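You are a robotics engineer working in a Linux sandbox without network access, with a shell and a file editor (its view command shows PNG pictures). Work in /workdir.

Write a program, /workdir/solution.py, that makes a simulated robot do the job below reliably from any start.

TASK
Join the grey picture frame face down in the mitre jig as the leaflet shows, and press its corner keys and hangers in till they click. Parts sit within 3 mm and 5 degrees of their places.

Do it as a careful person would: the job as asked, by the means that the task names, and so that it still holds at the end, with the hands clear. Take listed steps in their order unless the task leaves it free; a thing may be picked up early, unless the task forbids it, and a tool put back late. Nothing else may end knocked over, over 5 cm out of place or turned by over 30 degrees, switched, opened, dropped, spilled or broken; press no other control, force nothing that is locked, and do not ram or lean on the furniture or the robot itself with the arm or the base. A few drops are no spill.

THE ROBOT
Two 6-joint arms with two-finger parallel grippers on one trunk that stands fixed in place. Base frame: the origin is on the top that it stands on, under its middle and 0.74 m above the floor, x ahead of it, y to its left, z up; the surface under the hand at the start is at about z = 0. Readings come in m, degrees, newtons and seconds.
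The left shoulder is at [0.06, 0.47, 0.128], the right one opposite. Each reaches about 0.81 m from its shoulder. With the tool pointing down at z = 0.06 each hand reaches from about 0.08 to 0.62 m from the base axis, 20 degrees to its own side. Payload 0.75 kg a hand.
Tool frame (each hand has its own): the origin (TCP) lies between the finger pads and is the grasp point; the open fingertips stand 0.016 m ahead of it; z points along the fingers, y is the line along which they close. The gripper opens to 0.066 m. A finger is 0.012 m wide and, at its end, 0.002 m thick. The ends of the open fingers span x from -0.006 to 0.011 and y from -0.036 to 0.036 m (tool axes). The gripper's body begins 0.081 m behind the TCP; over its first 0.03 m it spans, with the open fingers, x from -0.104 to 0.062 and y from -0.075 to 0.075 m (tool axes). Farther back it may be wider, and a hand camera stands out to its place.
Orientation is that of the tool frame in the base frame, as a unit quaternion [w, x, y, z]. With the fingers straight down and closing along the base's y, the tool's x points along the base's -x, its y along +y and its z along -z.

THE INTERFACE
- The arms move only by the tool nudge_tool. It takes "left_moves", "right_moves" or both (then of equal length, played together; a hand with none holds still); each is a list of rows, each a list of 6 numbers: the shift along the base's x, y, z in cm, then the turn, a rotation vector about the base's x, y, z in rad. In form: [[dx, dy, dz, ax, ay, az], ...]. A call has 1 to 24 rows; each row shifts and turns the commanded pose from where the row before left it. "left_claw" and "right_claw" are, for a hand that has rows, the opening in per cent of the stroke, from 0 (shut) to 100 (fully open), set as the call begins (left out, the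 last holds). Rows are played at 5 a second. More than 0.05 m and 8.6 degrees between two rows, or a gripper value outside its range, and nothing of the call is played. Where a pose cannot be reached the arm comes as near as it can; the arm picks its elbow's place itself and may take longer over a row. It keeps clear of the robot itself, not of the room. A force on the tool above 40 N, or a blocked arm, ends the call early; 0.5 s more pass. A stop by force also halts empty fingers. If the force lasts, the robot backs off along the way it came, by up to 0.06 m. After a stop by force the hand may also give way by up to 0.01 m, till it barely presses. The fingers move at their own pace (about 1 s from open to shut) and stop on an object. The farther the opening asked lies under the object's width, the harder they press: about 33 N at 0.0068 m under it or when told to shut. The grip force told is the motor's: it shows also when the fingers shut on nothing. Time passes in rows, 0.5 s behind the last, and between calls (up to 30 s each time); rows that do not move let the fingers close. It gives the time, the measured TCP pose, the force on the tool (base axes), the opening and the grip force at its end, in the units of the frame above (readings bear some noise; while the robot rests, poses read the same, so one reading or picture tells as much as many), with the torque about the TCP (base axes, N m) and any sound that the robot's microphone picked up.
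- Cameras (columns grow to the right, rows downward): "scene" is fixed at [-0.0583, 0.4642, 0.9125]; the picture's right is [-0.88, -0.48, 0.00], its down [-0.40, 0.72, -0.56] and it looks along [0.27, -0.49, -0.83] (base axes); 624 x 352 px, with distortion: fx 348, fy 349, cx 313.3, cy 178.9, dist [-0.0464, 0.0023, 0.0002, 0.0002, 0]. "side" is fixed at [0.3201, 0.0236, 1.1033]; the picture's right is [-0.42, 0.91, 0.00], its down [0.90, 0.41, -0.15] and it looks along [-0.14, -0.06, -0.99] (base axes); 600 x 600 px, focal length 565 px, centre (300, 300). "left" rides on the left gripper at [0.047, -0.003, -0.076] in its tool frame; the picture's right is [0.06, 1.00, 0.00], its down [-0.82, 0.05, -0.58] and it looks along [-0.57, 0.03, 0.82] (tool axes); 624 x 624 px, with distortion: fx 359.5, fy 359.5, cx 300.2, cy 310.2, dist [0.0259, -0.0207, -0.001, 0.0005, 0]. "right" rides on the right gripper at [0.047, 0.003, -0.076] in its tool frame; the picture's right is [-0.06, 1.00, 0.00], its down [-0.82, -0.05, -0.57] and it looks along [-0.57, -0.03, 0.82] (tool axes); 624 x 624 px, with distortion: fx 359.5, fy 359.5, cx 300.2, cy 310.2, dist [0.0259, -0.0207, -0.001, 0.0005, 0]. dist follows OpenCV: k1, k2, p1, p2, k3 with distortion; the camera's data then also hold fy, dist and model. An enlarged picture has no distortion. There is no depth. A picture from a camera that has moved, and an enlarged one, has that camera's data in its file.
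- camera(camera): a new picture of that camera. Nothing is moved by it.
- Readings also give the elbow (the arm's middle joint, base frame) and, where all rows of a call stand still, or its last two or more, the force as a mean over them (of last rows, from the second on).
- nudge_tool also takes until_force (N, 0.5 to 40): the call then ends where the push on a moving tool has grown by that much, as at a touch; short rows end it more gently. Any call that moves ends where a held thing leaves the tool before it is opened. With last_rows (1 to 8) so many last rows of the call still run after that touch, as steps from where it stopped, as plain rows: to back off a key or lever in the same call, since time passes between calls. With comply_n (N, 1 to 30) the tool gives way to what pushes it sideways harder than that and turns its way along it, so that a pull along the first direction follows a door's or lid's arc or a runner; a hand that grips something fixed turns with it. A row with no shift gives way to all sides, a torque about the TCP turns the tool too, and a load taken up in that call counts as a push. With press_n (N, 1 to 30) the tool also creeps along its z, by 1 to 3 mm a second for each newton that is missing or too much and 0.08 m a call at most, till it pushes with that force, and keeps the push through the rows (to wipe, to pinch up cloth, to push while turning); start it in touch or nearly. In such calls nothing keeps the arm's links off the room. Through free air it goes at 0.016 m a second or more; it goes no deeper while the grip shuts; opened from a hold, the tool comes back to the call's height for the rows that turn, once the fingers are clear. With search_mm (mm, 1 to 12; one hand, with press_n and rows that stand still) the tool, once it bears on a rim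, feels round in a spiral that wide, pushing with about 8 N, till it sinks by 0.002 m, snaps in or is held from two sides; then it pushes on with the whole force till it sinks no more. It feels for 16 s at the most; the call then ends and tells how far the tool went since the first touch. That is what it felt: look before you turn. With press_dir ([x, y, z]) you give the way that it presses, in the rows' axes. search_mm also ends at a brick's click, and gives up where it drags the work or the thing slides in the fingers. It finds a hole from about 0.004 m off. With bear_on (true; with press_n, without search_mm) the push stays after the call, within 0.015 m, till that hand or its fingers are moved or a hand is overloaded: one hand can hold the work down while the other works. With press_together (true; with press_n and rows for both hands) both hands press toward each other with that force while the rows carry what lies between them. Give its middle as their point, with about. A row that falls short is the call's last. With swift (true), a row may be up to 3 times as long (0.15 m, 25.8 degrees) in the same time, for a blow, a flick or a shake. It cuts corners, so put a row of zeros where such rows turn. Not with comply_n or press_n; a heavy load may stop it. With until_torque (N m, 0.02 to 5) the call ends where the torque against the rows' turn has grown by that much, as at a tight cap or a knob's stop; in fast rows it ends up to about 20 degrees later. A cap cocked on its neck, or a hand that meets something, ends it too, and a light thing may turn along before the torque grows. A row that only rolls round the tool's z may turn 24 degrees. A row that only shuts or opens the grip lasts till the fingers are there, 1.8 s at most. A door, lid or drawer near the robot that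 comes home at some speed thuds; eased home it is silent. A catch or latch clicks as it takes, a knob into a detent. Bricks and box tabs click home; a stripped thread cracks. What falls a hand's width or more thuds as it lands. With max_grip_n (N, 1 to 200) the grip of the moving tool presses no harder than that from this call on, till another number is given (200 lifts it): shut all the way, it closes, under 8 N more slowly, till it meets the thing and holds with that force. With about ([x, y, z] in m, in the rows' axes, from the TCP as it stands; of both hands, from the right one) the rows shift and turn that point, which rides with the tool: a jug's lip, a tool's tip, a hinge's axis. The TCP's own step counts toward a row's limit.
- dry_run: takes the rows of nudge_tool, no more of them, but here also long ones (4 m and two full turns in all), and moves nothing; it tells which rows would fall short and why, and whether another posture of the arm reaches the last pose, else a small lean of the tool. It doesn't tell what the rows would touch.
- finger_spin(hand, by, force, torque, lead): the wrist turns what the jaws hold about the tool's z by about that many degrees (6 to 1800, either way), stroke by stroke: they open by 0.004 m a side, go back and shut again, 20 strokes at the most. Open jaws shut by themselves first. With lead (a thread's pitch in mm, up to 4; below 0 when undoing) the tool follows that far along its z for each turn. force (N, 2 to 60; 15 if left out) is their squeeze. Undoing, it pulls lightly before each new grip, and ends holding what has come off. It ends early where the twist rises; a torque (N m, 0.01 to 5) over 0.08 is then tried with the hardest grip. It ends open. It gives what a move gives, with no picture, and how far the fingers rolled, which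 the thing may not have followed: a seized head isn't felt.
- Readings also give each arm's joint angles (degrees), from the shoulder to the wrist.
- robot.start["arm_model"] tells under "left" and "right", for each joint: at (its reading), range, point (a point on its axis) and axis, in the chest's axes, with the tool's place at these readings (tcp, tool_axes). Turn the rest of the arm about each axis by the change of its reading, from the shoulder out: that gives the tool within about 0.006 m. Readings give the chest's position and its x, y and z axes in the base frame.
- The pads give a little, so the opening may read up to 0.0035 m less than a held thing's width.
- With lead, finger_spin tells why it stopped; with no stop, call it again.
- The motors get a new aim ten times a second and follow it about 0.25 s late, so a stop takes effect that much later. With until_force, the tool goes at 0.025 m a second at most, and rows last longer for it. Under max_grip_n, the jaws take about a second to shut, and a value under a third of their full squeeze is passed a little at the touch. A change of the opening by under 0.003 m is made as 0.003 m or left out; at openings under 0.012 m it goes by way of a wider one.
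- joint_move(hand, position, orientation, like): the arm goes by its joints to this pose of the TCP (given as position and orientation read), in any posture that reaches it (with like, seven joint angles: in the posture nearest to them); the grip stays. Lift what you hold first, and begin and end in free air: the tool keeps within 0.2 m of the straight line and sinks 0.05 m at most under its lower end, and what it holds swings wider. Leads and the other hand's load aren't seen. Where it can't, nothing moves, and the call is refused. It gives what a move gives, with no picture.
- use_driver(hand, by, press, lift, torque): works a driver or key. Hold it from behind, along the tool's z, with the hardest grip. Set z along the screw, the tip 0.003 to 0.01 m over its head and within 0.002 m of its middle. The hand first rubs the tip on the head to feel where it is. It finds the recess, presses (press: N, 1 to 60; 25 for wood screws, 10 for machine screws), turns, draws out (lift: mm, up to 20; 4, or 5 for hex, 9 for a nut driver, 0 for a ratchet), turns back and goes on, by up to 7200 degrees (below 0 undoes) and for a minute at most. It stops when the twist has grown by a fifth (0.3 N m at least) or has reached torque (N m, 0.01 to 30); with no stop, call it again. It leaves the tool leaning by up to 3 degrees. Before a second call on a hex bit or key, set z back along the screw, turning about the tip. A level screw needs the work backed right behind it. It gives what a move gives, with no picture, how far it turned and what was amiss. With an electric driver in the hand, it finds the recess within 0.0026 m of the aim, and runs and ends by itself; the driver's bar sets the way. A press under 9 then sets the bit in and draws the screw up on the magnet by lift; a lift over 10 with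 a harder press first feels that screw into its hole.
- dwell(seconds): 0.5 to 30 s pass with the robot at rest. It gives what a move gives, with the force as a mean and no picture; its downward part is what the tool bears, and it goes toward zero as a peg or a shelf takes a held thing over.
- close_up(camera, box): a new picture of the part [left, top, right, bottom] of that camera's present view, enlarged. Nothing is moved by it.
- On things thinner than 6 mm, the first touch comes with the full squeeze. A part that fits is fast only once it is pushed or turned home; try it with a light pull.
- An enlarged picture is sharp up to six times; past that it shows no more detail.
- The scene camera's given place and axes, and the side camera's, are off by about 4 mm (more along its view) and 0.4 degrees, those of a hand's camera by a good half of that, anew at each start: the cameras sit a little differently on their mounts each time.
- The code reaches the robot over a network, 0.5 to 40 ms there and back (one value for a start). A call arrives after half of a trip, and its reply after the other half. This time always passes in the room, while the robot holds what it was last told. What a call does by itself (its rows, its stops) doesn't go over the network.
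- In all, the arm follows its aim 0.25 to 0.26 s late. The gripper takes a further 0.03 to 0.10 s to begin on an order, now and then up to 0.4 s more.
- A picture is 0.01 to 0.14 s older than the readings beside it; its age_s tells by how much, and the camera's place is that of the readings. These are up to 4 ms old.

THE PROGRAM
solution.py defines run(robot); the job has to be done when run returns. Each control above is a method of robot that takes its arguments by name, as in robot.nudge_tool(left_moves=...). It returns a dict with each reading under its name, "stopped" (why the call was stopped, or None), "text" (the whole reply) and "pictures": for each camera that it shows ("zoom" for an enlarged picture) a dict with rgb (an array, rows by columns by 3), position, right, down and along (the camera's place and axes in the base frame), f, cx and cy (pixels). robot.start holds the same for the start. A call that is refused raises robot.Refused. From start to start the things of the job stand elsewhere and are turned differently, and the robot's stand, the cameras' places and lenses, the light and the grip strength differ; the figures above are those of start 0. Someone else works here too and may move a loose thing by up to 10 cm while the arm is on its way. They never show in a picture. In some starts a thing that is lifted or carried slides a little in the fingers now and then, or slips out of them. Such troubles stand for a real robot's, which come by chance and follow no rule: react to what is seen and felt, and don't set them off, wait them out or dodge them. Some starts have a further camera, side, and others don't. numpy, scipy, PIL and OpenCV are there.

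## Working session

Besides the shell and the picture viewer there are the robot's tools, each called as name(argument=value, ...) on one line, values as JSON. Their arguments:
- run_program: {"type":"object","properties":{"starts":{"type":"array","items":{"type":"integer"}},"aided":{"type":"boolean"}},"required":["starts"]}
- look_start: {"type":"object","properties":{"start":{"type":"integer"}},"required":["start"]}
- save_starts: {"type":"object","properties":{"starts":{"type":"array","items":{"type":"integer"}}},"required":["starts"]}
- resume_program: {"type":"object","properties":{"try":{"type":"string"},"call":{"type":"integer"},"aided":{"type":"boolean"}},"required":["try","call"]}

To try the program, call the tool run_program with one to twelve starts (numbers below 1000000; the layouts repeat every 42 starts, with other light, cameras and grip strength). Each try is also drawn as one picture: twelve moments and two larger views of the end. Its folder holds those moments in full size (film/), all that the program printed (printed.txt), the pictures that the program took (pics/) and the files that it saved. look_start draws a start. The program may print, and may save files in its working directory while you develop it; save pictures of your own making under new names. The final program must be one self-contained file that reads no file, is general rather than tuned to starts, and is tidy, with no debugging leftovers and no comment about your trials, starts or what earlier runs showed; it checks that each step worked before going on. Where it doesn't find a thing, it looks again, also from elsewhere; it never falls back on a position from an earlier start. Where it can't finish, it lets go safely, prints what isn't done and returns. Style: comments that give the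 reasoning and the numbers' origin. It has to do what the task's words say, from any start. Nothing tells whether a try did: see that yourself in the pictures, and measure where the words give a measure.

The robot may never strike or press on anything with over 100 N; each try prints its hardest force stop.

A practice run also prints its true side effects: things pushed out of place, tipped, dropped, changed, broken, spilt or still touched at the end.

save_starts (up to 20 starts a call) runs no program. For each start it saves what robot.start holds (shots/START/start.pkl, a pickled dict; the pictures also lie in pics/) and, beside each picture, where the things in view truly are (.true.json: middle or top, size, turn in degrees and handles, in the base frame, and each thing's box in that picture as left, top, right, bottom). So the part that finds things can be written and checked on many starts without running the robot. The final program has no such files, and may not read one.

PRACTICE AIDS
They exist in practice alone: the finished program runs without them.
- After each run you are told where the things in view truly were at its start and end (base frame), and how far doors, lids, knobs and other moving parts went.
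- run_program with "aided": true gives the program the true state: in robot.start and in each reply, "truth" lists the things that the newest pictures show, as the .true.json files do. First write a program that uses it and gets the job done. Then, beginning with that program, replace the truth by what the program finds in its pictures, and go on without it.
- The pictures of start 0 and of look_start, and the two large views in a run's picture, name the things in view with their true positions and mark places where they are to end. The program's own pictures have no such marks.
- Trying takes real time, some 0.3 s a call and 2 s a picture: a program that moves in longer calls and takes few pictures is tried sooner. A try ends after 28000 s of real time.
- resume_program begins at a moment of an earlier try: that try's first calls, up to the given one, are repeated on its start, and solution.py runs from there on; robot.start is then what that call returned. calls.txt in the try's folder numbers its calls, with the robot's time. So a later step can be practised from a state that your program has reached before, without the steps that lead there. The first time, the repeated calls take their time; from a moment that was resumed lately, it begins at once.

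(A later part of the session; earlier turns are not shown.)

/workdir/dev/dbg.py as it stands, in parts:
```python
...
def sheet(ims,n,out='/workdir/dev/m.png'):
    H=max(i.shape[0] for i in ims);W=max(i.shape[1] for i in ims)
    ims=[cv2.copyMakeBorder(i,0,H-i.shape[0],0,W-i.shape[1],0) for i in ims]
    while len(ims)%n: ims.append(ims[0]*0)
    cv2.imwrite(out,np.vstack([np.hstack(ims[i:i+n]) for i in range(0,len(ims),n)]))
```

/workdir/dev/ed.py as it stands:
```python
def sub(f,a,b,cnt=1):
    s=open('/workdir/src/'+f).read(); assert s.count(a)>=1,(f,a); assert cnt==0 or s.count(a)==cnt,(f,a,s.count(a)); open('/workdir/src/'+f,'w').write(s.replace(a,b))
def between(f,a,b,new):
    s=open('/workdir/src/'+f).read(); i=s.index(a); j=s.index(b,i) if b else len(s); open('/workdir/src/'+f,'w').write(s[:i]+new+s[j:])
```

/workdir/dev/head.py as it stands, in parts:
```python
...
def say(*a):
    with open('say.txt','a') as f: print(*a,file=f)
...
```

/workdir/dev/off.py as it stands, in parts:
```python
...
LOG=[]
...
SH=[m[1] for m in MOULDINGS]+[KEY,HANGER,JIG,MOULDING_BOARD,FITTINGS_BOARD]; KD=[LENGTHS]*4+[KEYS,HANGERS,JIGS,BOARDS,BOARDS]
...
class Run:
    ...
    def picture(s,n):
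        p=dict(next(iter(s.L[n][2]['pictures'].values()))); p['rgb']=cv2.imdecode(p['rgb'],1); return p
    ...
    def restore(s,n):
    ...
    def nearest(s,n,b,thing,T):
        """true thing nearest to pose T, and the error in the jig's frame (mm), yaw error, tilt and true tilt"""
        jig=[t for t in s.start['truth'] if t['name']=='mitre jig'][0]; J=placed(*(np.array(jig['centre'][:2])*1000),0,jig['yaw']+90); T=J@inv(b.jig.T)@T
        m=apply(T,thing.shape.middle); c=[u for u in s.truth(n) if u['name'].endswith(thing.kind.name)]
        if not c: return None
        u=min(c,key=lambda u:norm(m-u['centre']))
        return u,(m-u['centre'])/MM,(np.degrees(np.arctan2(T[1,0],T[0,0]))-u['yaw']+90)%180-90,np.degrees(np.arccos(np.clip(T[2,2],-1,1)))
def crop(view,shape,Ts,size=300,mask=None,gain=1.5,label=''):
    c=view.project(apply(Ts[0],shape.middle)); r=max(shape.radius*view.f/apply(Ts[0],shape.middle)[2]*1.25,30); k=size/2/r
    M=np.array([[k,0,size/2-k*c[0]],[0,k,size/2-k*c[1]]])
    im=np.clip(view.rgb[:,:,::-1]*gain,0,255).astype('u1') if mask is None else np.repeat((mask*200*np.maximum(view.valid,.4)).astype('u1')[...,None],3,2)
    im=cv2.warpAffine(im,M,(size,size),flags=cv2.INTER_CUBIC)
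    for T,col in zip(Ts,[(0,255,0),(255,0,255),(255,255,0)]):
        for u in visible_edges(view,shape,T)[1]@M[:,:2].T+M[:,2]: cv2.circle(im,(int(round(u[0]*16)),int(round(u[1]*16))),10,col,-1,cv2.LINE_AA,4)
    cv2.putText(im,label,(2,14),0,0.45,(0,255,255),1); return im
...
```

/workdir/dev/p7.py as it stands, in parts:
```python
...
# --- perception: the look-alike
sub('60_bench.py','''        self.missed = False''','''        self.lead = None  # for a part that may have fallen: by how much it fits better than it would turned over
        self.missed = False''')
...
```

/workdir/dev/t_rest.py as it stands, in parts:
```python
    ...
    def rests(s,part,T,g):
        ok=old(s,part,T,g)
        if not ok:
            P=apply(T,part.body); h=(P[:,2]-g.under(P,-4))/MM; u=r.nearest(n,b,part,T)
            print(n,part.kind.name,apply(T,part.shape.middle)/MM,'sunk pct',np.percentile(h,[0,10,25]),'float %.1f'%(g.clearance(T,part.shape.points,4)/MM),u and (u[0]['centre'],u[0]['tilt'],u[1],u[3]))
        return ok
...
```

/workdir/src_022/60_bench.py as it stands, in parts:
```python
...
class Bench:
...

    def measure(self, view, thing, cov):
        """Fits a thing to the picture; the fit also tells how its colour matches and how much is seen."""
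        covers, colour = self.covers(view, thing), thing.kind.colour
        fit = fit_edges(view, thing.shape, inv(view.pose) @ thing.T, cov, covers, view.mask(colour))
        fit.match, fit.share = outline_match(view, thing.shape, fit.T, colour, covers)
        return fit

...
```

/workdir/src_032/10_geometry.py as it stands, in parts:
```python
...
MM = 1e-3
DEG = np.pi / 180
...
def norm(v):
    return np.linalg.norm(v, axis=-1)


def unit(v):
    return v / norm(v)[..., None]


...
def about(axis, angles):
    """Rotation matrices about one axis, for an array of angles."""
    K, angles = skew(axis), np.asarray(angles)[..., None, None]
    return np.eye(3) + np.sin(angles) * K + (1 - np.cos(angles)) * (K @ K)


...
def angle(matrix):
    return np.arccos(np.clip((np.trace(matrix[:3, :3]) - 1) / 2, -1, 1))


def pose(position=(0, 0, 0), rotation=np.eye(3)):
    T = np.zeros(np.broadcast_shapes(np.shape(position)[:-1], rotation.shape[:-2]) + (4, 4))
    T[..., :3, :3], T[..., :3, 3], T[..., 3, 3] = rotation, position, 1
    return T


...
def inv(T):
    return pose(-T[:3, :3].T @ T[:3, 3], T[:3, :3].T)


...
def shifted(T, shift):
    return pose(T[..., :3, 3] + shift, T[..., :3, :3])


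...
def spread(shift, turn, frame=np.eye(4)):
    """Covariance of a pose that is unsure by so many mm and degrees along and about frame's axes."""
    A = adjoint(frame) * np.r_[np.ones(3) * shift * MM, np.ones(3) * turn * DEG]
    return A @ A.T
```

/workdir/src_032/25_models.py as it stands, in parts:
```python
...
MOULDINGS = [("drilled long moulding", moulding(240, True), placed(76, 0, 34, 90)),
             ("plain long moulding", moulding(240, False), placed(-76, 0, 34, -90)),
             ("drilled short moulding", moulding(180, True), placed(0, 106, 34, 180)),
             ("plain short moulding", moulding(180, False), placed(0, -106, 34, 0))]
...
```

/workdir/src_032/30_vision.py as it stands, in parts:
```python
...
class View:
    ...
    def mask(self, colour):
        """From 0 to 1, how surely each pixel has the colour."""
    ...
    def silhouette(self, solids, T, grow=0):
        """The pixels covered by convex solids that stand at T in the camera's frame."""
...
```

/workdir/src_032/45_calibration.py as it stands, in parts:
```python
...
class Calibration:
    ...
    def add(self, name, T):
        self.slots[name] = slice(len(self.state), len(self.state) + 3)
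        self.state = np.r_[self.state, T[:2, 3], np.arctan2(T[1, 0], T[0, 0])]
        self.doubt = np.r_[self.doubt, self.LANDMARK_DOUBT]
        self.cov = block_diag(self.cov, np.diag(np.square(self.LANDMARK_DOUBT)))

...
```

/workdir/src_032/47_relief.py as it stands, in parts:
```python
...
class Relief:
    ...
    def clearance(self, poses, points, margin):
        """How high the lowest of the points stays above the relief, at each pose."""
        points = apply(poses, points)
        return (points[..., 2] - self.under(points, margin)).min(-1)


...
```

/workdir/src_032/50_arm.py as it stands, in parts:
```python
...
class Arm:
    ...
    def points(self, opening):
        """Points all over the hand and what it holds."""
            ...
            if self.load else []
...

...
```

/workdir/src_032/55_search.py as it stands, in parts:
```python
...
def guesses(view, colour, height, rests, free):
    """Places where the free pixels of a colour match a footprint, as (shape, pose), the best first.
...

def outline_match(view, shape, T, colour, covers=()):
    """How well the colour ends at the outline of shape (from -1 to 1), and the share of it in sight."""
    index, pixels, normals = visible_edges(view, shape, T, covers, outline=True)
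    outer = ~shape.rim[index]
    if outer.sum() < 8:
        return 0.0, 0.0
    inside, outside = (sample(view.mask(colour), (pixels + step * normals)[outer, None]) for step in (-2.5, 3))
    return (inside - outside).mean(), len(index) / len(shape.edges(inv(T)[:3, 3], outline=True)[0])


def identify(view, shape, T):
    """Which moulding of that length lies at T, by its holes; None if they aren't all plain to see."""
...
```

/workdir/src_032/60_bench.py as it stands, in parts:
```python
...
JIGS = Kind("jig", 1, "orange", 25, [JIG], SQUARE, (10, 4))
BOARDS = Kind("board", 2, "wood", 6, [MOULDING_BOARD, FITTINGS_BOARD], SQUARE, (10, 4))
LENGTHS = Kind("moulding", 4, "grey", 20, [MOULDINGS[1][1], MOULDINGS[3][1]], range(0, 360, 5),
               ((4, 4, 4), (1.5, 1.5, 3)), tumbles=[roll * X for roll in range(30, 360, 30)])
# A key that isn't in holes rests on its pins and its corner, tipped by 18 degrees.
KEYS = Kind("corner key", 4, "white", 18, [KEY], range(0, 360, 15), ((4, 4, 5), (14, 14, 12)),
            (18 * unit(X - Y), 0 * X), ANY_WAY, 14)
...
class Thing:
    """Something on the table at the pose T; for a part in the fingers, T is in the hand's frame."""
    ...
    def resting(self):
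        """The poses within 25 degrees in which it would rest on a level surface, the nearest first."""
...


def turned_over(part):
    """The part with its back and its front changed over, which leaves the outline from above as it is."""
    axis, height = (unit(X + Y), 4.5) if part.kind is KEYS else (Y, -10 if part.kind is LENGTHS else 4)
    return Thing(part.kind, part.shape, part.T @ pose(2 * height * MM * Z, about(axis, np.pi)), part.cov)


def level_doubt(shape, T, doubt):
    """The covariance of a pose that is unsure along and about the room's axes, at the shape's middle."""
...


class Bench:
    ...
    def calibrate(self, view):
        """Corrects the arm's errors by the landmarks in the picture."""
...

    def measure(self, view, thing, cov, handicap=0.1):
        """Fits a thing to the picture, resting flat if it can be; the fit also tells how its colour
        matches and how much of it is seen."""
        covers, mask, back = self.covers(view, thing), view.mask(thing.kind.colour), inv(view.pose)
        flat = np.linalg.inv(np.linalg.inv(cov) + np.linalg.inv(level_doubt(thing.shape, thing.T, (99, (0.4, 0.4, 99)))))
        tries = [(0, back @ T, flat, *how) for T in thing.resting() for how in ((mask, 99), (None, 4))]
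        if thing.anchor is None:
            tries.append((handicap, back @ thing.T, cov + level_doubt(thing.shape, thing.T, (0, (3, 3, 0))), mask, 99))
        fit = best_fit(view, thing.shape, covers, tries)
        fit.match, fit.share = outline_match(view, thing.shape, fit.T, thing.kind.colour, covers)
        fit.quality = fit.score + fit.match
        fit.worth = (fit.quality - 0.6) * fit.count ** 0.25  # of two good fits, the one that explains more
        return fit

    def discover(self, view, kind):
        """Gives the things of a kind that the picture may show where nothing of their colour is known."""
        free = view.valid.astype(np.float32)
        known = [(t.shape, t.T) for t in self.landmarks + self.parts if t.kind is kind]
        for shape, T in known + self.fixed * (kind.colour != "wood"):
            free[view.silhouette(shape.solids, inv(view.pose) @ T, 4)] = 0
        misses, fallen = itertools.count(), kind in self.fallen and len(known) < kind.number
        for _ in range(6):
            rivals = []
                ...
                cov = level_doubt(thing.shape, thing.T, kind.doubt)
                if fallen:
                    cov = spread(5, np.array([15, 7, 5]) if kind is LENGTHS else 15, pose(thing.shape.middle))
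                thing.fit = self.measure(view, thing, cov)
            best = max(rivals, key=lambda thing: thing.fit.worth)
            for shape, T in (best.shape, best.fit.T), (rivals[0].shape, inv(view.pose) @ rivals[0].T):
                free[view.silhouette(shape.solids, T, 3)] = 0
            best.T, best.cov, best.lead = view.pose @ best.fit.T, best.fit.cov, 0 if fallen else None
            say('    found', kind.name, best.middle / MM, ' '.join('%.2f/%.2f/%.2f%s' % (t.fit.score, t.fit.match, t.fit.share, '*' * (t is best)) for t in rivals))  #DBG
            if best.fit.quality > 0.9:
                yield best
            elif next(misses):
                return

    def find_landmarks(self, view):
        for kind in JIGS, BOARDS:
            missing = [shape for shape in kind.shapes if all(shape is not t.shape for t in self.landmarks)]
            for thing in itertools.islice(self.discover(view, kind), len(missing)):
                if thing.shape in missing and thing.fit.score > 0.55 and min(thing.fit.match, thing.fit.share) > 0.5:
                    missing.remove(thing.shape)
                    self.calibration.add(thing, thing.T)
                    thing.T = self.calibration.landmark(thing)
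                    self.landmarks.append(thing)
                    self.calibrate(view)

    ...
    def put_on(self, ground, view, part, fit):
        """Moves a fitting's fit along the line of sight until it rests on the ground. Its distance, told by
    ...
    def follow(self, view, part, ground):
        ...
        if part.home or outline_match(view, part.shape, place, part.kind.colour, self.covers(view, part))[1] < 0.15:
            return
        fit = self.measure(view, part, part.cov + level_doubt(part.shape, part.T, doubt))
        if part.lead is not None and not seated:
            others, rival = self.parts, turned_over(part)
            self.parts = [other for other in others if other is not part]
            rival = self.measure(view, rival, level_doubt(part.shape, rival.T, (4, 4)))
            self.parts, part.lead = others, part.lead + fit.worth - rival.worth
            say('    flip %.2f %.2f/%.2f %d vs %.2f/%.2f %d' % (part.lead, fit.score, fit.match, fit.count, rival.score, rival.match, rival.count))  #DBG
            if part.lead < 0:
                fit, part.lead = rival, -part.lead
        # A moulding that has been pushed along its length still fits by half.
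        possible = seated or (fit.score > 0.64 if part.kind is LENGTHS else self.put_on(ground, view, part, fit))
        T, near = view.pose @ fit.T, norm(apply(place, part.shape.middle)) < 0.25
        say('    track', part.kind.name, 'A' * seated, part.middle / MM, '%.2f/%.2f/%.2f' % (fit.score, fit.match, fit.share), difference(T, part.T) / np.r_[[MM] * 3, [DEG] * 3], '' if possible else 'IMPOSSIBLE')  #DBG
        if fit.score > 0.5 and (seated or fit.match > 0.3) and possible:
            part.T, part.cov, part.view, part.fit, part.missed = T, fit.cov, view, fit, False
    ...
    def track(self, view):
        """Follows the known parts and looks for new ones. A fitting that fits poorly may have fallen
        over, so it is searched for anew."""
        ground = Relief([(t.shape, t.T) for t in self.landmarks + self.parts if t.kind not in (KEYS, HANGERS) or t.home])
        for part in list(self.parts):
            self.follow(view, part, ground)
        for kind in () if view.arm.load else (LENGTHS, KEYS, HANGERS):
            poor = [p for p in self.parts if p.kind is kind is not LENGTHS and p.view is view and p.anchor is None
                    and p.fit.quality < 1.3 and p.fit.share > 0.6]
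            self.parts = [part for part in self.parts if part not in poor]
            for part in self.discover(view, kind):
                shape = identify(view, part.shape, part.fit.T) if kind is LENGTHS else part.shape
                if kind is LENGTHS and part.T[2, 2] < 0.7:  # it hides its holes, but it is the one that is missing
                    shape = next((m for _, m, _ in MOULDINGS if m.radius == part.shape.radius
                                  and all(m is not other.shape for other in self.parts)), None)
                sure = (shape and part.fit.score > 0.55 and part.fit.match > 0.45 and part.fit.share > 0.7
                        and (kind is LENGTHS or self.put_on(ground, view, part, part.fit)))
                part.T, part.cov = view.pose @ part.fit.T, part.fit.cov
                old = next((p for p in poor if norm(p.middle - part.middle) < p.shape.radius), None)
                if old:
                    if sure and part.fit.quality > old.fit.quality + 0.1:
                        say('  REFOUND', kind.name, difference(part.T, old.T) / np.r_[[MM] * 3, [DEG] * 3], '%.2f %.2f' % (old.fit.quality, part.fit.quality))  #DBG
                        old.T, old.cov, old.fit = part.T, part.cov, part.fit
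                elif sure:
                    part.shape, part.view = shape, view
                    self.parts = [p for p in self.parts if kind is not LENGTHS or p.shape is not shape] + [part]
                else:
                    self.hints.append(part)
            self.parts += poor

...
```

```bash
cd /workdir/dev; cat t1.py | head -40; cat > t3.py <<'E'
from off import *
import time
ims=[]
for name,ns in (('032_start36',(69,72,75)),('031_start33',range(60,80))):
    r=Run(name)
    for n in ns:
        if n not in r.snaps: continue
        b,arm=r.restore(n); b.fallen.add(LENGTHS)
        b.parts=[p for p in b.parts if p.kind is not LENGTHS or p.T[2,2]>0.9]
        if arm.load: continue
        view=arm.view(r.picture(n)); b.calibrate(view); t0=time.process_time(); LOG.clear()
        for t in b.discover(view,LENGTHS):
            x=r.nearest(n,b,t,t.T); i=identify(view,t.shape,t.fit.T)
            print(name,n,t.middle/MM,'%.2f/%.2f/%.2f'%(t.fit.score,t.fit.match,t.fit.share),'id',i and SH.index(i),'y',t.T[:3,1],'z',t.T[:3,2],x and (x[0]['tilt'],x[1],round(x[3])),'%.1fs'%(time.process_time()-t0))
            ims.append(crop(view,t.shape,[t.fit.T],500,label='%d'%n))
sheet(ims[:9],3)
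E
grep -n "def sheet" -A8 dbg.py; python t3.py
```

```text
from off import *
r=Run('027_start18')
for n in 70,72,77,81,90:
    b,arm=r.restore(n); LOG.clear(); b.look(arm); print(n,*[l for l in LOG if any(k in l for k in('load','moulding','FORGET'))],sep='\n')
r=Run('027_start15')
for n in 40,53:
    b,arm=r.restore(n); LOG.clear(); b.look(arm); print(n,*[l for l in LOG if 'landmark' in l],sep='\n')
20:def sheet(ims,n,out='/workdir/dev/m.png'):
21-    H=max(i.shape[0] for i in ims);W=max(i.shape[1] for i in ims)
22-    ims=[cv2.copyMakeBorder(i,0,H-i.shape[0],0,W-i.shape[1],0) for i in ims]
23-    while len(ims)%n: ims.append(ims[0]*0)
24-    cv2.imwrite(out,np.vstack([np.hstack(ims[i:i+n]) for i in range(0,len(ims),n)]))
032_start36 69 [292.1 576.0  16.1] 0.86/0.85/0.81 id None y [-0.1  0.4 -0.9] z [-0.1  0.9  0.4] (90, array([1.9, 3.1, 2.1]), 68) 4.6s
032_start36 72 [295.3 567.1   1.8] 0.74/0.65/0.96 id None y [-0.0  0.0  1.0] z [ 0.1 -1.0  0.0] (90, array([  5.2,  -5.6, -12.2]), 89) 16.0s
032_start36 72 [ 549.9 -511.9   22.6] 0.73/0.52/1.00 id None y [ 1.0  0.1 -0.0] z [ 0.0 -0.2  1.0] (0, array([ 185.2, -481.2,   -1.4]), 10) 22.0s
032_start36 75 [277.3 584.3   2.6] 0.76/0.84/0.89 id None y [ 0.0 -0.5  0.9] z [ 0.1 -0.8 -0.5] (90, array([-12.9,  11.3, -11.4]), 121) 4.8s
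031_start33 60 [219.5 -49.4  36.8] 0.79/0.60/0.90 id None y [ 0.9 -0.0 -0.5] z [-0.5 -0.0 -0.9] (0, array([  3.9, -20.5,  12.8]), 149) 3.6s
031_start33 64 [ 284.7 -119.9    3.3] 0.90/0.83/0.33 id None y [-0.0  0.0 -1.0] z [ 0.6 -0.8 -0.0] (83, array([  1.1, -15.5, -26.7]), 91) 4.9s
031_start33 68 [ 284.5 -105.9   29.9] 0.91/0.70/1.00 id None y [-0.0 -0.0 -1.0] z [-0.6  0.8  0.0] (83, array([ 0.6, -1.4, -0.1]), 90) 5.0s
031_start33 71 [ 533.3 -527.6   12.6] 0.49/0.46/1.00 id None y [ 0.5  0.7 -0.5] z [-0.4 -0.3 -0.9] (83, array([ 254.3, -420.5,  -17.4]), 150) 7.2s
031_start33 71 [ 289.9 -112.6   23.0] 0.82/0.56/0.69 id None y [ 0.5 -0.8 -0.3] z [-0.2  0.2 -1.0] (83, array([ 6.2, -8.4, -7.0]), 162) 15.1s
031_start33 71 [ 585.2 -460.0   24.1] 0.50/0.77/1.00 id None y [ 0.8  0.4 -0.4] z [ 0.4 -0.0  0.9] (83, array([ 305.5, -352.4,   -5.9]), 24) 19.9s
031_start33 74 [274.5 -94.8  16.9] 0.59/0.78/0.76 id None y [ 0.2 -0.5  0.9] z [ 0.5 -0.7 -0.5] (83, array([ -9.6,   9.3, -13.1]), 121) 8.5s
031_start33 76 [293.8 -99.7  26.3] 0.84/0.70/0.80 id None y [ 0.0  0.0 -1.0] z [-0.6  0.8  0.0] (83, array([10.0,  4.8, -3.7]), 90) 5.1s
031_start33 78 [ 286.7 -103.9   29.3] 0.86/0.41/0.76 id None y [-0.0 -0.0 -1.0] z [ 0.5 -0.8  0.0] (83, array([ 3.0,  0.5, -0.7]), 90) 5.4s
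```

View /workdir/dev/m.png

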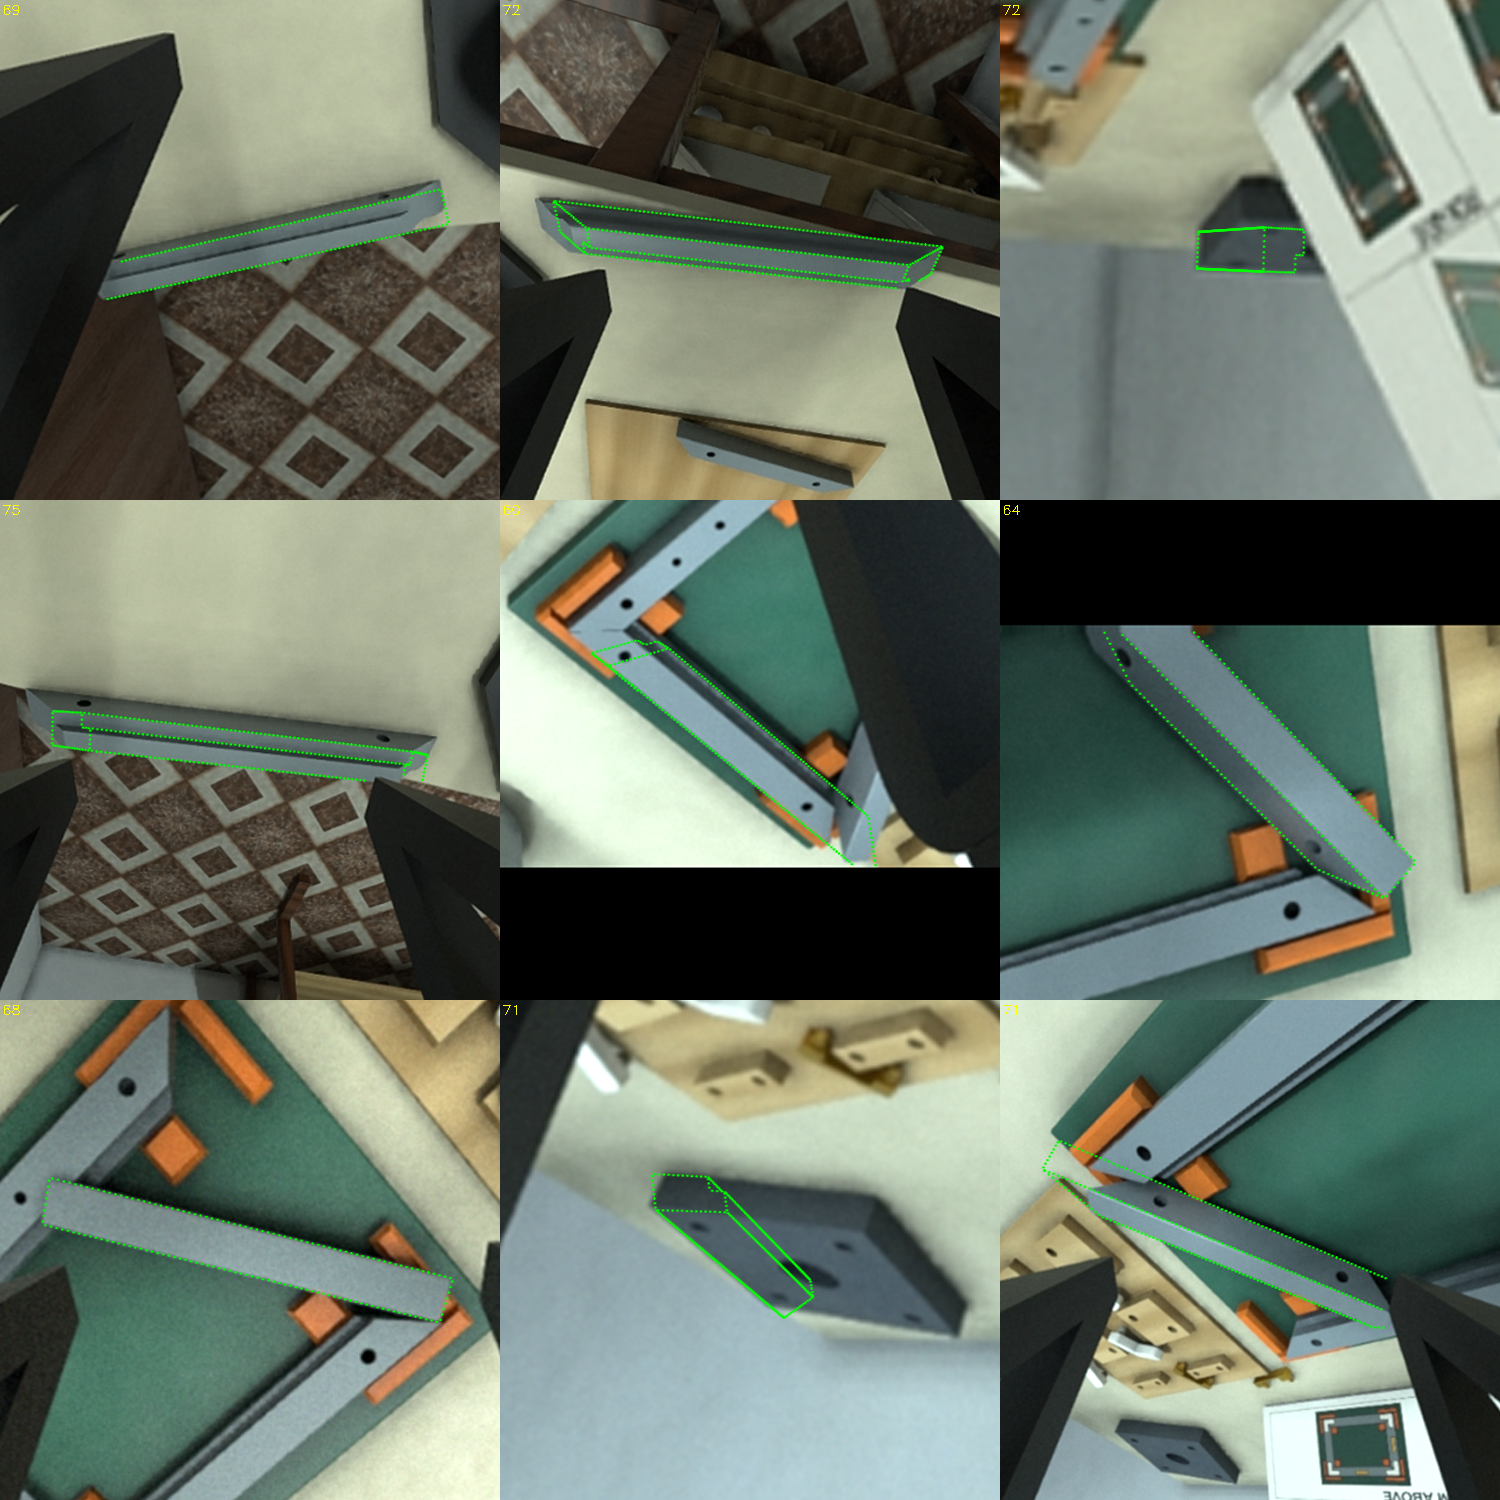

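```bash
cd /workdir/dev; cat ed.py; cat > p8.py <<'E'
from ed import *
sub('55_search.py','''def outline_match(''','''def hole_guesses(view, free):
    """Poses of a moulding that may lie any way up, from pairs of dark spots on grey; the best first.

    Its end holes lie about level, so their spacing tells their height; the roll about them is tried out."""
    soft = cv2.GaussianBlur(view.tones[..., 0], (0, 0), 2.5)
    xx, xy, yy = (cv2.Sobel(soft, -1, 2 - k, k) for k in range(3))
    pit = (xx + yy - np.hypot(xx - yy, 2 * xy)) * free * (cv2.GaussianBlur(view.mask("grey"), (0, 0), 6) > 0.2)
    spots = np.argwhere((pit == cv2.dilate(pit, np.ones((9, 9)))) & (pit > 0.08))
    spots = spots[np.argsort(-pit[tuple(spots.T)])[:12], ::-1]
    eye, rays, found = view.pose[:3, 3], view.rays(spots) @ view.pose[:3, :3].T, []
    for (a, b), shape in itertools.product(itertools.permutations(rays / -rays[:, 2:], 2), LENGTHS.shapes):
        depth = norm(shape.holes[0] - shape.holes[1]) / norm(a - b)
        for roll in range(-120, 121, 15) if -15 * MM < eye[2] - depth < 75 * MM else ():
            R = about(Z, np.arctan2(*(a - b)[1::-1])) @ about(X, roll * DEG)
            T = pose(eye + depth * a - R @ shape.holes[0], R)
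            if R[:, 2] @ unit(a + b) < -0.2:
                found.append((outline_match(view, shape, inv(view.pose) @ T, "grey")[0], shape, T))
    return [(shape, T) for match, shape, T in sorted(found, key=lambda guess: -guess[0]) if match > 0.25]


def outline_match(''')
between('60_bench.py','''    def discover(self, view, kind):''','''    def find_landmarks(''','''    def rivals(self, view, kind, free, fallen):
        """The ways in which a thing may lie at the best match of its footprint, each fitted to the picture."""
        rivals, most = [], 40 if fallen and kind is not LENGTHS else 2 + 2 * len(kind.attitudes) + 2 * fallen
        for shape, T in guesses(view, kind.colour, kind.height, kind.rests[fallen], free):
            thing = Thing(kind, shape, T)
            if not rivals or norm(thing.middle - rivals[0].middle) < 0.4 * shape.radius and all(
                    shape is not other.shape or angle(inv(T) @ other.T) > 22 * DEG for other in rivals):
                rivals.append(thing)
            if len(rivals) == most:
                break
        relief = rivals and self.relief()
        for thing in rivals:
            if kind in (JIGS, BOARDS):
                thing.T = shifted(thing.T, -Z * thing.T[2, 3])
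            else:  # along the line of sight to the lowest place where it fits
                sight = view.pose[:3, 3] - thing.middle - Z * kind.height
                places = shifted(thing.T, Z * kind.height + np.outer(np.arange(-20, 60) * MM, sight / sight[2]))
                thing.T = places[np.argmax(relief.clearance(places, thing.shape.points[::3], -4) >= 0)]
            doubt = kind.doubt if not fallen else (5, (7, 7, 5) if kind is LENGTHS else 15)
            thing.fit = self.measure(view, thing, level_doubt(thing.shape, thing.T, doubt))
        return rivals

    def rolled_mouldings(self, view, free):
        """Well-fitting mouldings that show their holes, whichever way up they lie."""
        things = [Thing(LENGTHS, shape, T) for shape, T in hole_guesses(view, free)[:8]]
        for thing in things:
            thing.fit = self.measure(view, thing, spread(5, np.array([10, 7, 5]), pose(thing.shape.middle)))
        return [thing for thing in things if thing.fit.score > 0.6 and identify(view, thing.shape, thing.fit.T)]

    def discover(self, view, kind):
        """Gives the things of a kind that the picture may show where nothing of their colour is known."""
        free = view.valid.astype(np.float32)
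        known = [(t.shape, t.T) for t in self.landmarks + self.parts if t.kind is kind]
        for shape, T in known + self.fixed * (kind.colour != "wood"):
            free[view.silhouette(shape.solids, inv(view.pose) @ T, 4)] = 0
        misses, fallen = itertools.count(), kind in self.fallen and len(known) < kind.number
        for _ in range(6):
            rivals = fallen and kind is LENGTHS and self.rolled_mouldings(view, free) or self.rivals(view, kind, free, fallen)
            if not rivals:
                return
            best = max(rivals, key=lambda thing: thing.fit.worth)
            for shape, T in (best.shape, best.fit.T), (rivals[0].shape, inv(view.pose) @ rivals[0].T):
                free[view.silhouette(shape.solids, T, 3)] = 0
            best.T, best.cov, best.lead = view.pose @ best.fit.T, best.fit.cov, 0 if fallen and kind is not LENGTHS else None
            say('    found', kind.name, best.middle / MM, ' '.join('%.2f/%.2f/%.2f%s' % (t.fit.score, t.fit.match, t.fit.share, '*' * (t is best)) for t in rivals[:8]))  #DBG
            if best.fit.quality > 0.9:
                yield best
            elif next(misses):
                return

''')
sub('60_bench.py','''                if kind is LENGTHS and part.T[2, 2] < 0.7:  # it hides its holes, but it is the one that is missing
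                    shape = next((m for _, m, _ in MOULDINGS if m.radius == part.shape.radius
                                  and all(m is not other.shape for other in self.parts)), None)
''','')
sub('60_bench.py','tumbles=[roll * X for roll in range(30, 360, 30)]','tumbles=(90 * X, -90 * X)')
sub('60_bench.py','''    axis, height = (unit(X + Y), 4.5) if part.kind is KEYS else (Y, -10 if part.kind is LENGTHS else 4)''','''    axis, height = (unit(X + Y), 4.5) if part.kind is KEYS else (Y, 4)''')
sub('60_bench.py','''"""The part with its back and its front changed over''','''"""A fitting with its back and its front changed over''')
E
python p8.py; python t3.py
```

```text
def sub(f,a,b,cnt=1):
    s=open('/workdir/src/'+f).read(); assert s.count(a)>=1,(f,a); assert cnt==0 or s.count(a)==cnt,(f,a,s.count(a)); open('/workdir/src/'+f,'w').write(s.replace(a,b))
def between(f,a,b,new):
    s=open('/workdir/src/'+f).read(); i=s.index(a); j=s.index(b,i) if b else len(s); open('/workdir/src/'+f,'w').write(s[:i]+new+s[j:])
032_start36 69 [290.8 574.4   8.5] 0.83/0.46/0.81 id None y [-0.0 -0.0  1.0] z [ 0.1 -1.0 -0.0] (90, array([ 0.6,  1.5, -5.5]), 90) 1.4s
032_start36 72 [293.8 570.3   7.3] 0.72/0.56/0.96 id None y [-0.0  0.0  1.0] z [ 0.1 -1.0  0.0] (90, array([ 3.6, -2.4, -6.7]), 89) 4.5s
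032_start36 72 [ 559.5 -531.2   13.7] 0.72/0.56/1.00 id None y [ 0.2  0.3 -0.9] z [-0.8 -0.4 -0.4] (0, array([ 195.0, -500.4,  -10.3]), 111) 6.3s
032_start36 75 [284.8 578.0   4.4] 0.77/0.32/0.95 id None y [0.0 0.0 1.0] z [ 0.1 -1.0  0.0] (90, array([-5.4,  5.2, -9.6]), 90) 1.4s
031_start33 60 [ 283.7 -107.9   28.0] 0.79/0.42/0.33 id None y [-0.1  0.1 -1.0] z [-0.5  0.8  0.1] (83, array([-0.2, -3.2, -2.0]), 83) 1.2s
031_start33 64 [309.2 -90.3  25.3] 0.61/0.56/0.58 id None y [-0.0  0.0 -1.0] z [-0.6  0.8  0.1] (83, array([25.2, 14.4, -4.7]), 87) 1.7s
031_start33 68 [ 284.5 -105.9   29.9] 0.91/0.70/1.00 id None y [-0.0 -0.0 -1.0] z [ 0.6 -0.8 -0.0] (83, array([ 0.7, -1.4, -0.1]), 90) 1.4s
031_start33 71 [ 284.3 -104.9   28.7] 0.79/0.56/0.94 id 3 y [-0.1  0.1 -1.0] z [-0.5  0.8  0.1] (83, array([ 0.5, -0.7, -1.3]), 82) 0.7s
031_start33 71 [ 534.7 -546.0   11.1] 0.43/0.50/1.00 id None y [-0.6 -0.8  0.1] z [ 0.1 -0.0  1.0] (83, array([ 255.9, -438.9,  -18.9]), 7) 2.8s
031_start33 74 [311.1 -89.6  31.2] 0.88/0.38/0.67 id None y [ 0.0  0.0 -1.0] z [-0.5  0.8  0.0] (83, array([26.9, 14.9,  1.2]), 88) 2.3s
031_start33 76 [293.9 -99.6  26.3] 0.83/0.70/0.80 id None y [ 0.0  0.0 -1.0] z [-0.6  0.8  0.0] (83, array([10.1,  4.9, -3.7]), 90) 1.3s
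031_start33 78 [ 286.7 -103.9   29.3] 0.85/0.41/0.76 id None y [-0.0 -0.0 -1.0] z [-0.5  0.8 -0.0] (83, array([ 2.9,  0.5, -0.7]), 90) 1.3s
```

View /workdir/dev/m.png

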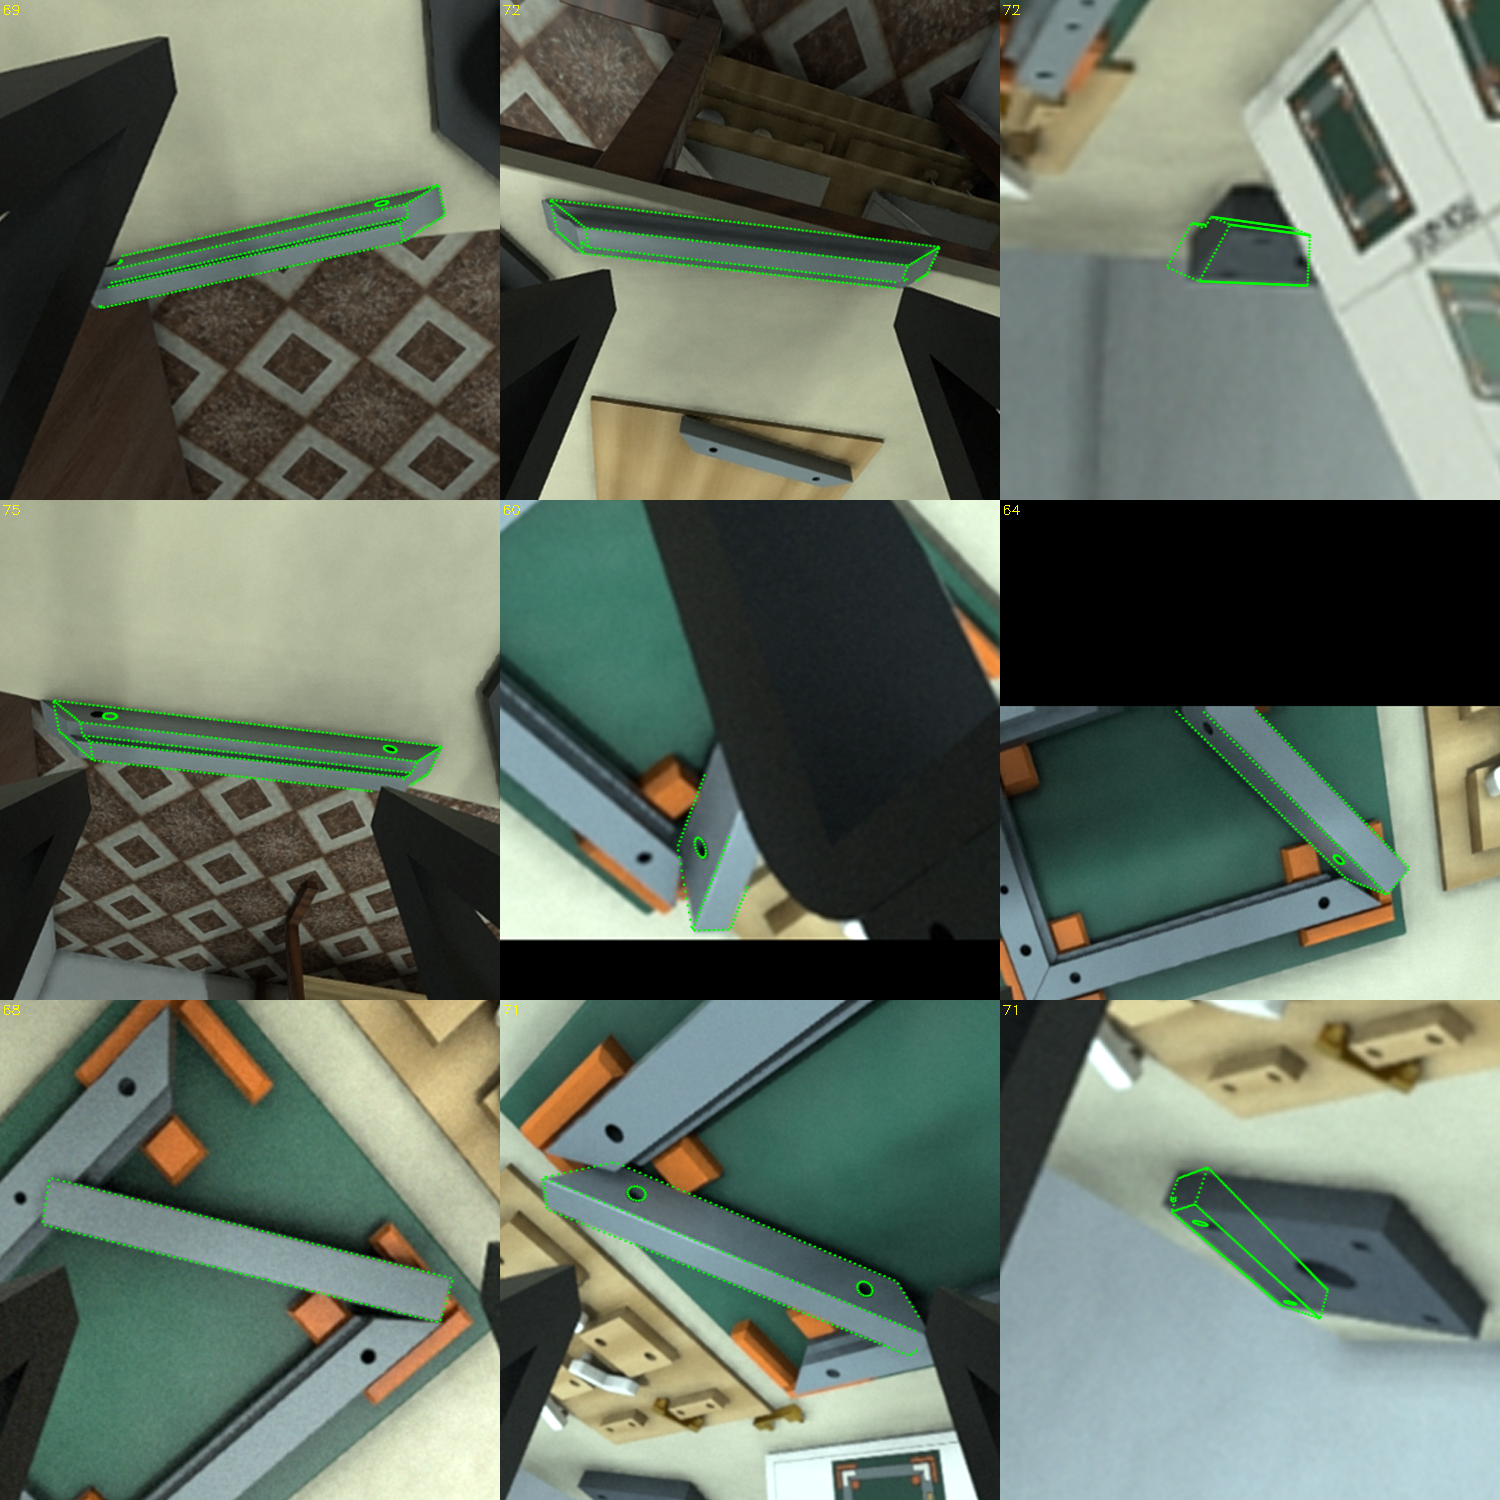

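```bash
cd /workdir/dev; cat > t4.py <<'E'
from off import *
r=Run('032_start36'); n=75
b,arm=r.restore(n); view=arm.view(r.picture(n)); b.calibrate(view); free=view.valid.astype('f4')
soft = cv2.GaussianBlur(view.tones[..., 0], (0, 0), 2.5)
xx, xy, yy = (cv2.Sobel(soft, -1, 2 - k, k) for k in range(3))
pit = (xx + yy - np.hypot(xx - yy, 2 * xy)) * free; g=cv2.GaussianBlur(view.mask("grey"), (0, 0), 6)
spots = np.argwhere((pit == cv2.dilate(pit, np.ones((9, 9)))) & (pit > 0.05))
im=np.clip(view.rgb[:,:,::-1]*1.5,0,255).astype('u1')
for y,x in spots:
    if g[y,x]>0.02: cv2.circle(im,(x,y),7,(0,255,0),1); print(x,y,'%.2f %.2f'%(pit[y,x],g[y,x]))
sheet([im,np.repeat((view.mask('grey')*255).astype('u1')[...,None],3,2)],2)
G=hole_guesses(view,free); print(len(G))
E
python t4.py | tail -30
```

```text
622 84 0.07 0.07
136 174 0.19 0.10
186 182 0.32 0.10
167 201 0.07 0.93
466 210 0.06 0.11
429 211 0.27 0.18
583 217 0.06 0.10
181 222 0.13 0.24
214 225 0.08 0.30
235 227 0.07 0.32
225 228 0.07 0.20
260 230 0.06 0.30
208 231 0.20 0.06
284 233 0.08 0.27
440 233 0.08 0.88
336 239 0.05 0.27
269 240 0.09 0.02
313 240 0.11 0.14
343 242 0.08 0.16
379 244 0.08 0.25
411 248 0.08 0.23
523 250 0.09 0.04
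532 259 0.06 0.05
155 372 0.18 0.05
183 380 0.07 0.03
411 592 0.11 0.22
438 593 0.18 0.07
512 612 0.14 0.02
503 615 0.13 0.02
0
```

View /workdir/dev/m.png

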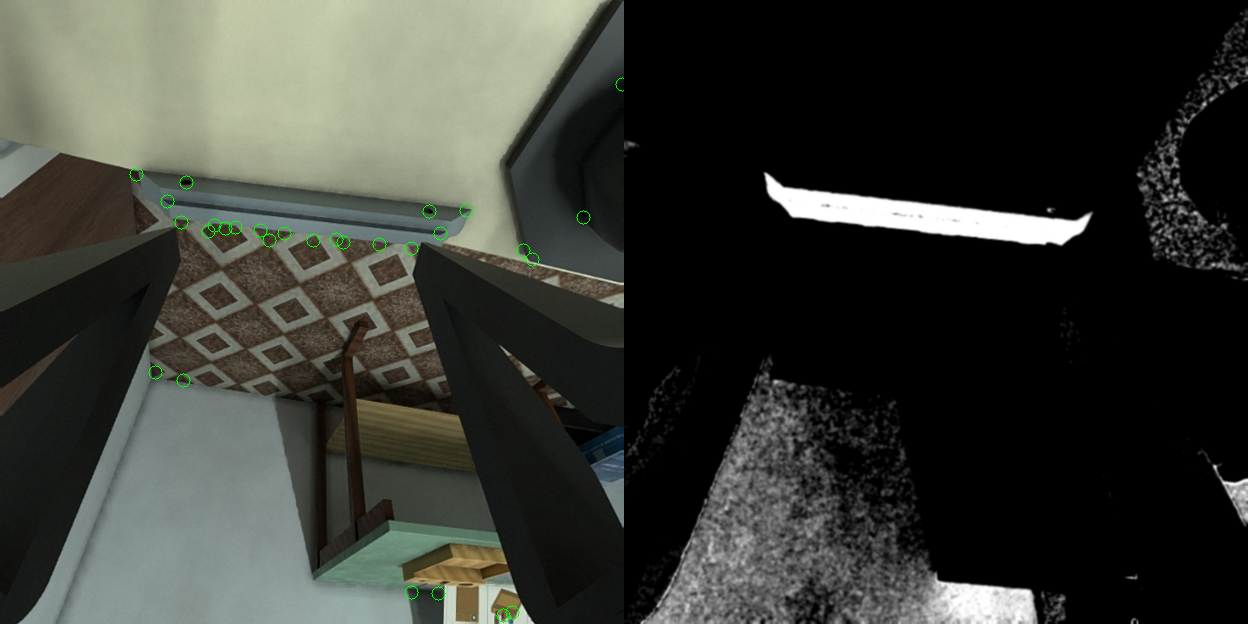

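```bash
cd /workdir/dev; cat > p9.py <<'E'
from ed import *
sub('55_search.py','''    pit = (xx + yy - np.hypot(xx - yy, 2 * xy)) * free * (cv2.GaussianBlur(view.mask("grey"), (0, 0), 6) > 0.2)
    spots = np.argwhere((pit == cv2.dilate(pit, np.ones((9, 9)))) & (pit > 0.08))
    spots = spots[np.argsort(-pit[tuple(spots.T)])[:12], ::-1]
''','''    # An upright face takes on the table's hue, so the spots need only be near grey.
    grey = cv2.dilate(cv2.blur(view.mask("grey") * free, (5, 5)), np.ones((41, 41))) > 0.7
    pit = (xx + yy - np.hypot(xx - yy, 2 * xy)) * free * grey
    spots = np.argwhere((pit == cv2.dilate(pit, np.ones((9, 9)))) & (pit > 0.12))
    spots = spots[np.argsort(-pit[tuple(spots.T)])[:12], ::-1]
''')
sub('55_search.py','dark spots on grey','dark spots')
sub('55_search.py','if match > 0.25]','if match > 0.15]')
sub('60_bench.py','''    def measure(self, view, thing, cov, handicap=0.1):''','''    def measure(self, view, thing, cov):''')
sub('60_bench.py','''        tries = [(0, back @ T, flat, *how) for T in thing.resting() for how in ((mask, 99), (None, 4))]
        if thing.anchor is None:
            tries.append((handicap, back @ thing.T, cov + level_doubt(thing.shape, thing.T, (0, (3, 3, 0))), mask, 99))
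''','''        ways = (mask, 99), (None, 4)
        tries = [(0, back @ T, flat, *way) for T in thing.resting() for way in ways]
        if thing.anchor is None:
            tipped = cov + level_doubt(thing.shape, thing.T, (0, (3, 3, 0)))
            tries += [(0.1, back @ thing.T, tipped, *way) for way in ways[:1 + (thing.kind is LENGTHS)]]
''')
sub('60_bench.py','''        things = [Thing(LENGTHS, shape, T) for shape, T in hole_guesses(view, free)[:8]]''','''        things = [Thing(LENGTHS, shape, T) for shape, T in hole_guesses(view, free)[:12]]''')
sub('60_bench.py','''                sure = (shape and part.fit.score > 0.55 and part.fit.match > 0.45 and part.fit.share > 0.7
                        and (kind is LENGTHS or self.put_on(ground, view, part, part.fit)))''','''                sure = (shape and part.fit.score > 0.55 and part.fit.share > 0.7
                        and (part.fit.match > 0.45 or kind is LENGTHS and part.fit.score > 0.7)
                        and (kind is LENGTHS or self.put_on(ground, view, part, part.fit)))''')
E
python p9.py; python t3.py
```

```text
032_start36 69 [290.8 574.4   8.5] 0.83/0.46/0.81 id None y [-0.0 -0.0  1.0] z [ 0.1 -1.0 -0.0] (90, array([ 0.6,  1.5, -5.5]), 90) 1.5s
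032_start36 72 [293.8 570.3   7.3] 0.72/0.56/0.96 id None y [-0.0  0.0  1.0] z [ 0.1 -1.0  0.0] (90, array([ 3.6, -2.4, -6.7]), 89) 4.5s
032_start36 72 [ 559.5 -531.2   13.7] 0.72/0.56/1.00 id None y [ 0.2  0.3 -0.9] z [-0.8 -0.4 -0.4] (0, array([ 195.0, -500.4,  -10.3]), 111) 6.3s
032_start36 75 [290.1 574.4  12.0] 0.81/0.29/0.95 id 1 y [ 0.0 -0.0  1.0] z [ 0.1 -1.0 -0.0] (90, array([-0.0,  1.6, -2.0]), 91) 1.0s
031_start33 60 [ 283.7 -107.9   28.0] 0.79/0.42/0.33 id None y [-0.1  0.1 -1.0] z [-0.5  0.8  0.1] (83, array([-0.2, -3.2, -2.0]), 83) 1.4s
031_start33 64 [ 286.1 -105.9   23.6] 0.73/0.43/0.61 id None y [-0.1  0.1 -1.0] z [-0.5  0.8  0.1] (83, array([ 2.4, -1.5, -6.4]), 82) 2.0s
031_start33 68 [ 284.5 -105.9   29.9] 0.91/0.70/1.00 id None y [-0.0 -0.0 -1.0] z [ 0.6 -0.8 -0.0] (83, array([ 0.7, -1.4, -0.1]), 90) 1.5s
031_start33 71 [ 284.3 -105.0   28.7] 0.79/0.56/0.94 id 3 y [-0.1  0.1 -1.0] z [-0.5  0.8  0.1] (83, array([ 0.5, -0.7, -1.3]), 82) 1.1s
031_start33 71 [ 534.7 -546.0   11.1] 0.43/0.50/1.00 id None y [-0.6 -0.8  0.1] z [ 0.1 -0.0  1.0] (83, array([ 255.9, -438.9,  -18.9]), 7) 3.6s
031_start33 74 [311.1 -89.6  31.2] 0.88/0.38/0.67 id None y [ 0.0  0.0 -1.0] z [-0.5  0.8  0.0] (83, array([26.9, 14.9,  1.2]), 88) 2.6s
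031_start33 76 [293.9 -99.6  26.3] 0.83/0.70/0.80 id None y [ 0.0  0.0 -1.0] z [-0.6  0.8  0.0] (83, array([10.1,  4.9, -3.7]), 90) 1.5s
031_start33 78 [ 286.7 -103.9   29.3] 0.85/0.41/0.76 id None y [-0.0 -0.0 -1.0] z [-0.5  0.8 -0.0] (83, array([ 2.9,  0.5, -0.7]), 90) 1.5s
```

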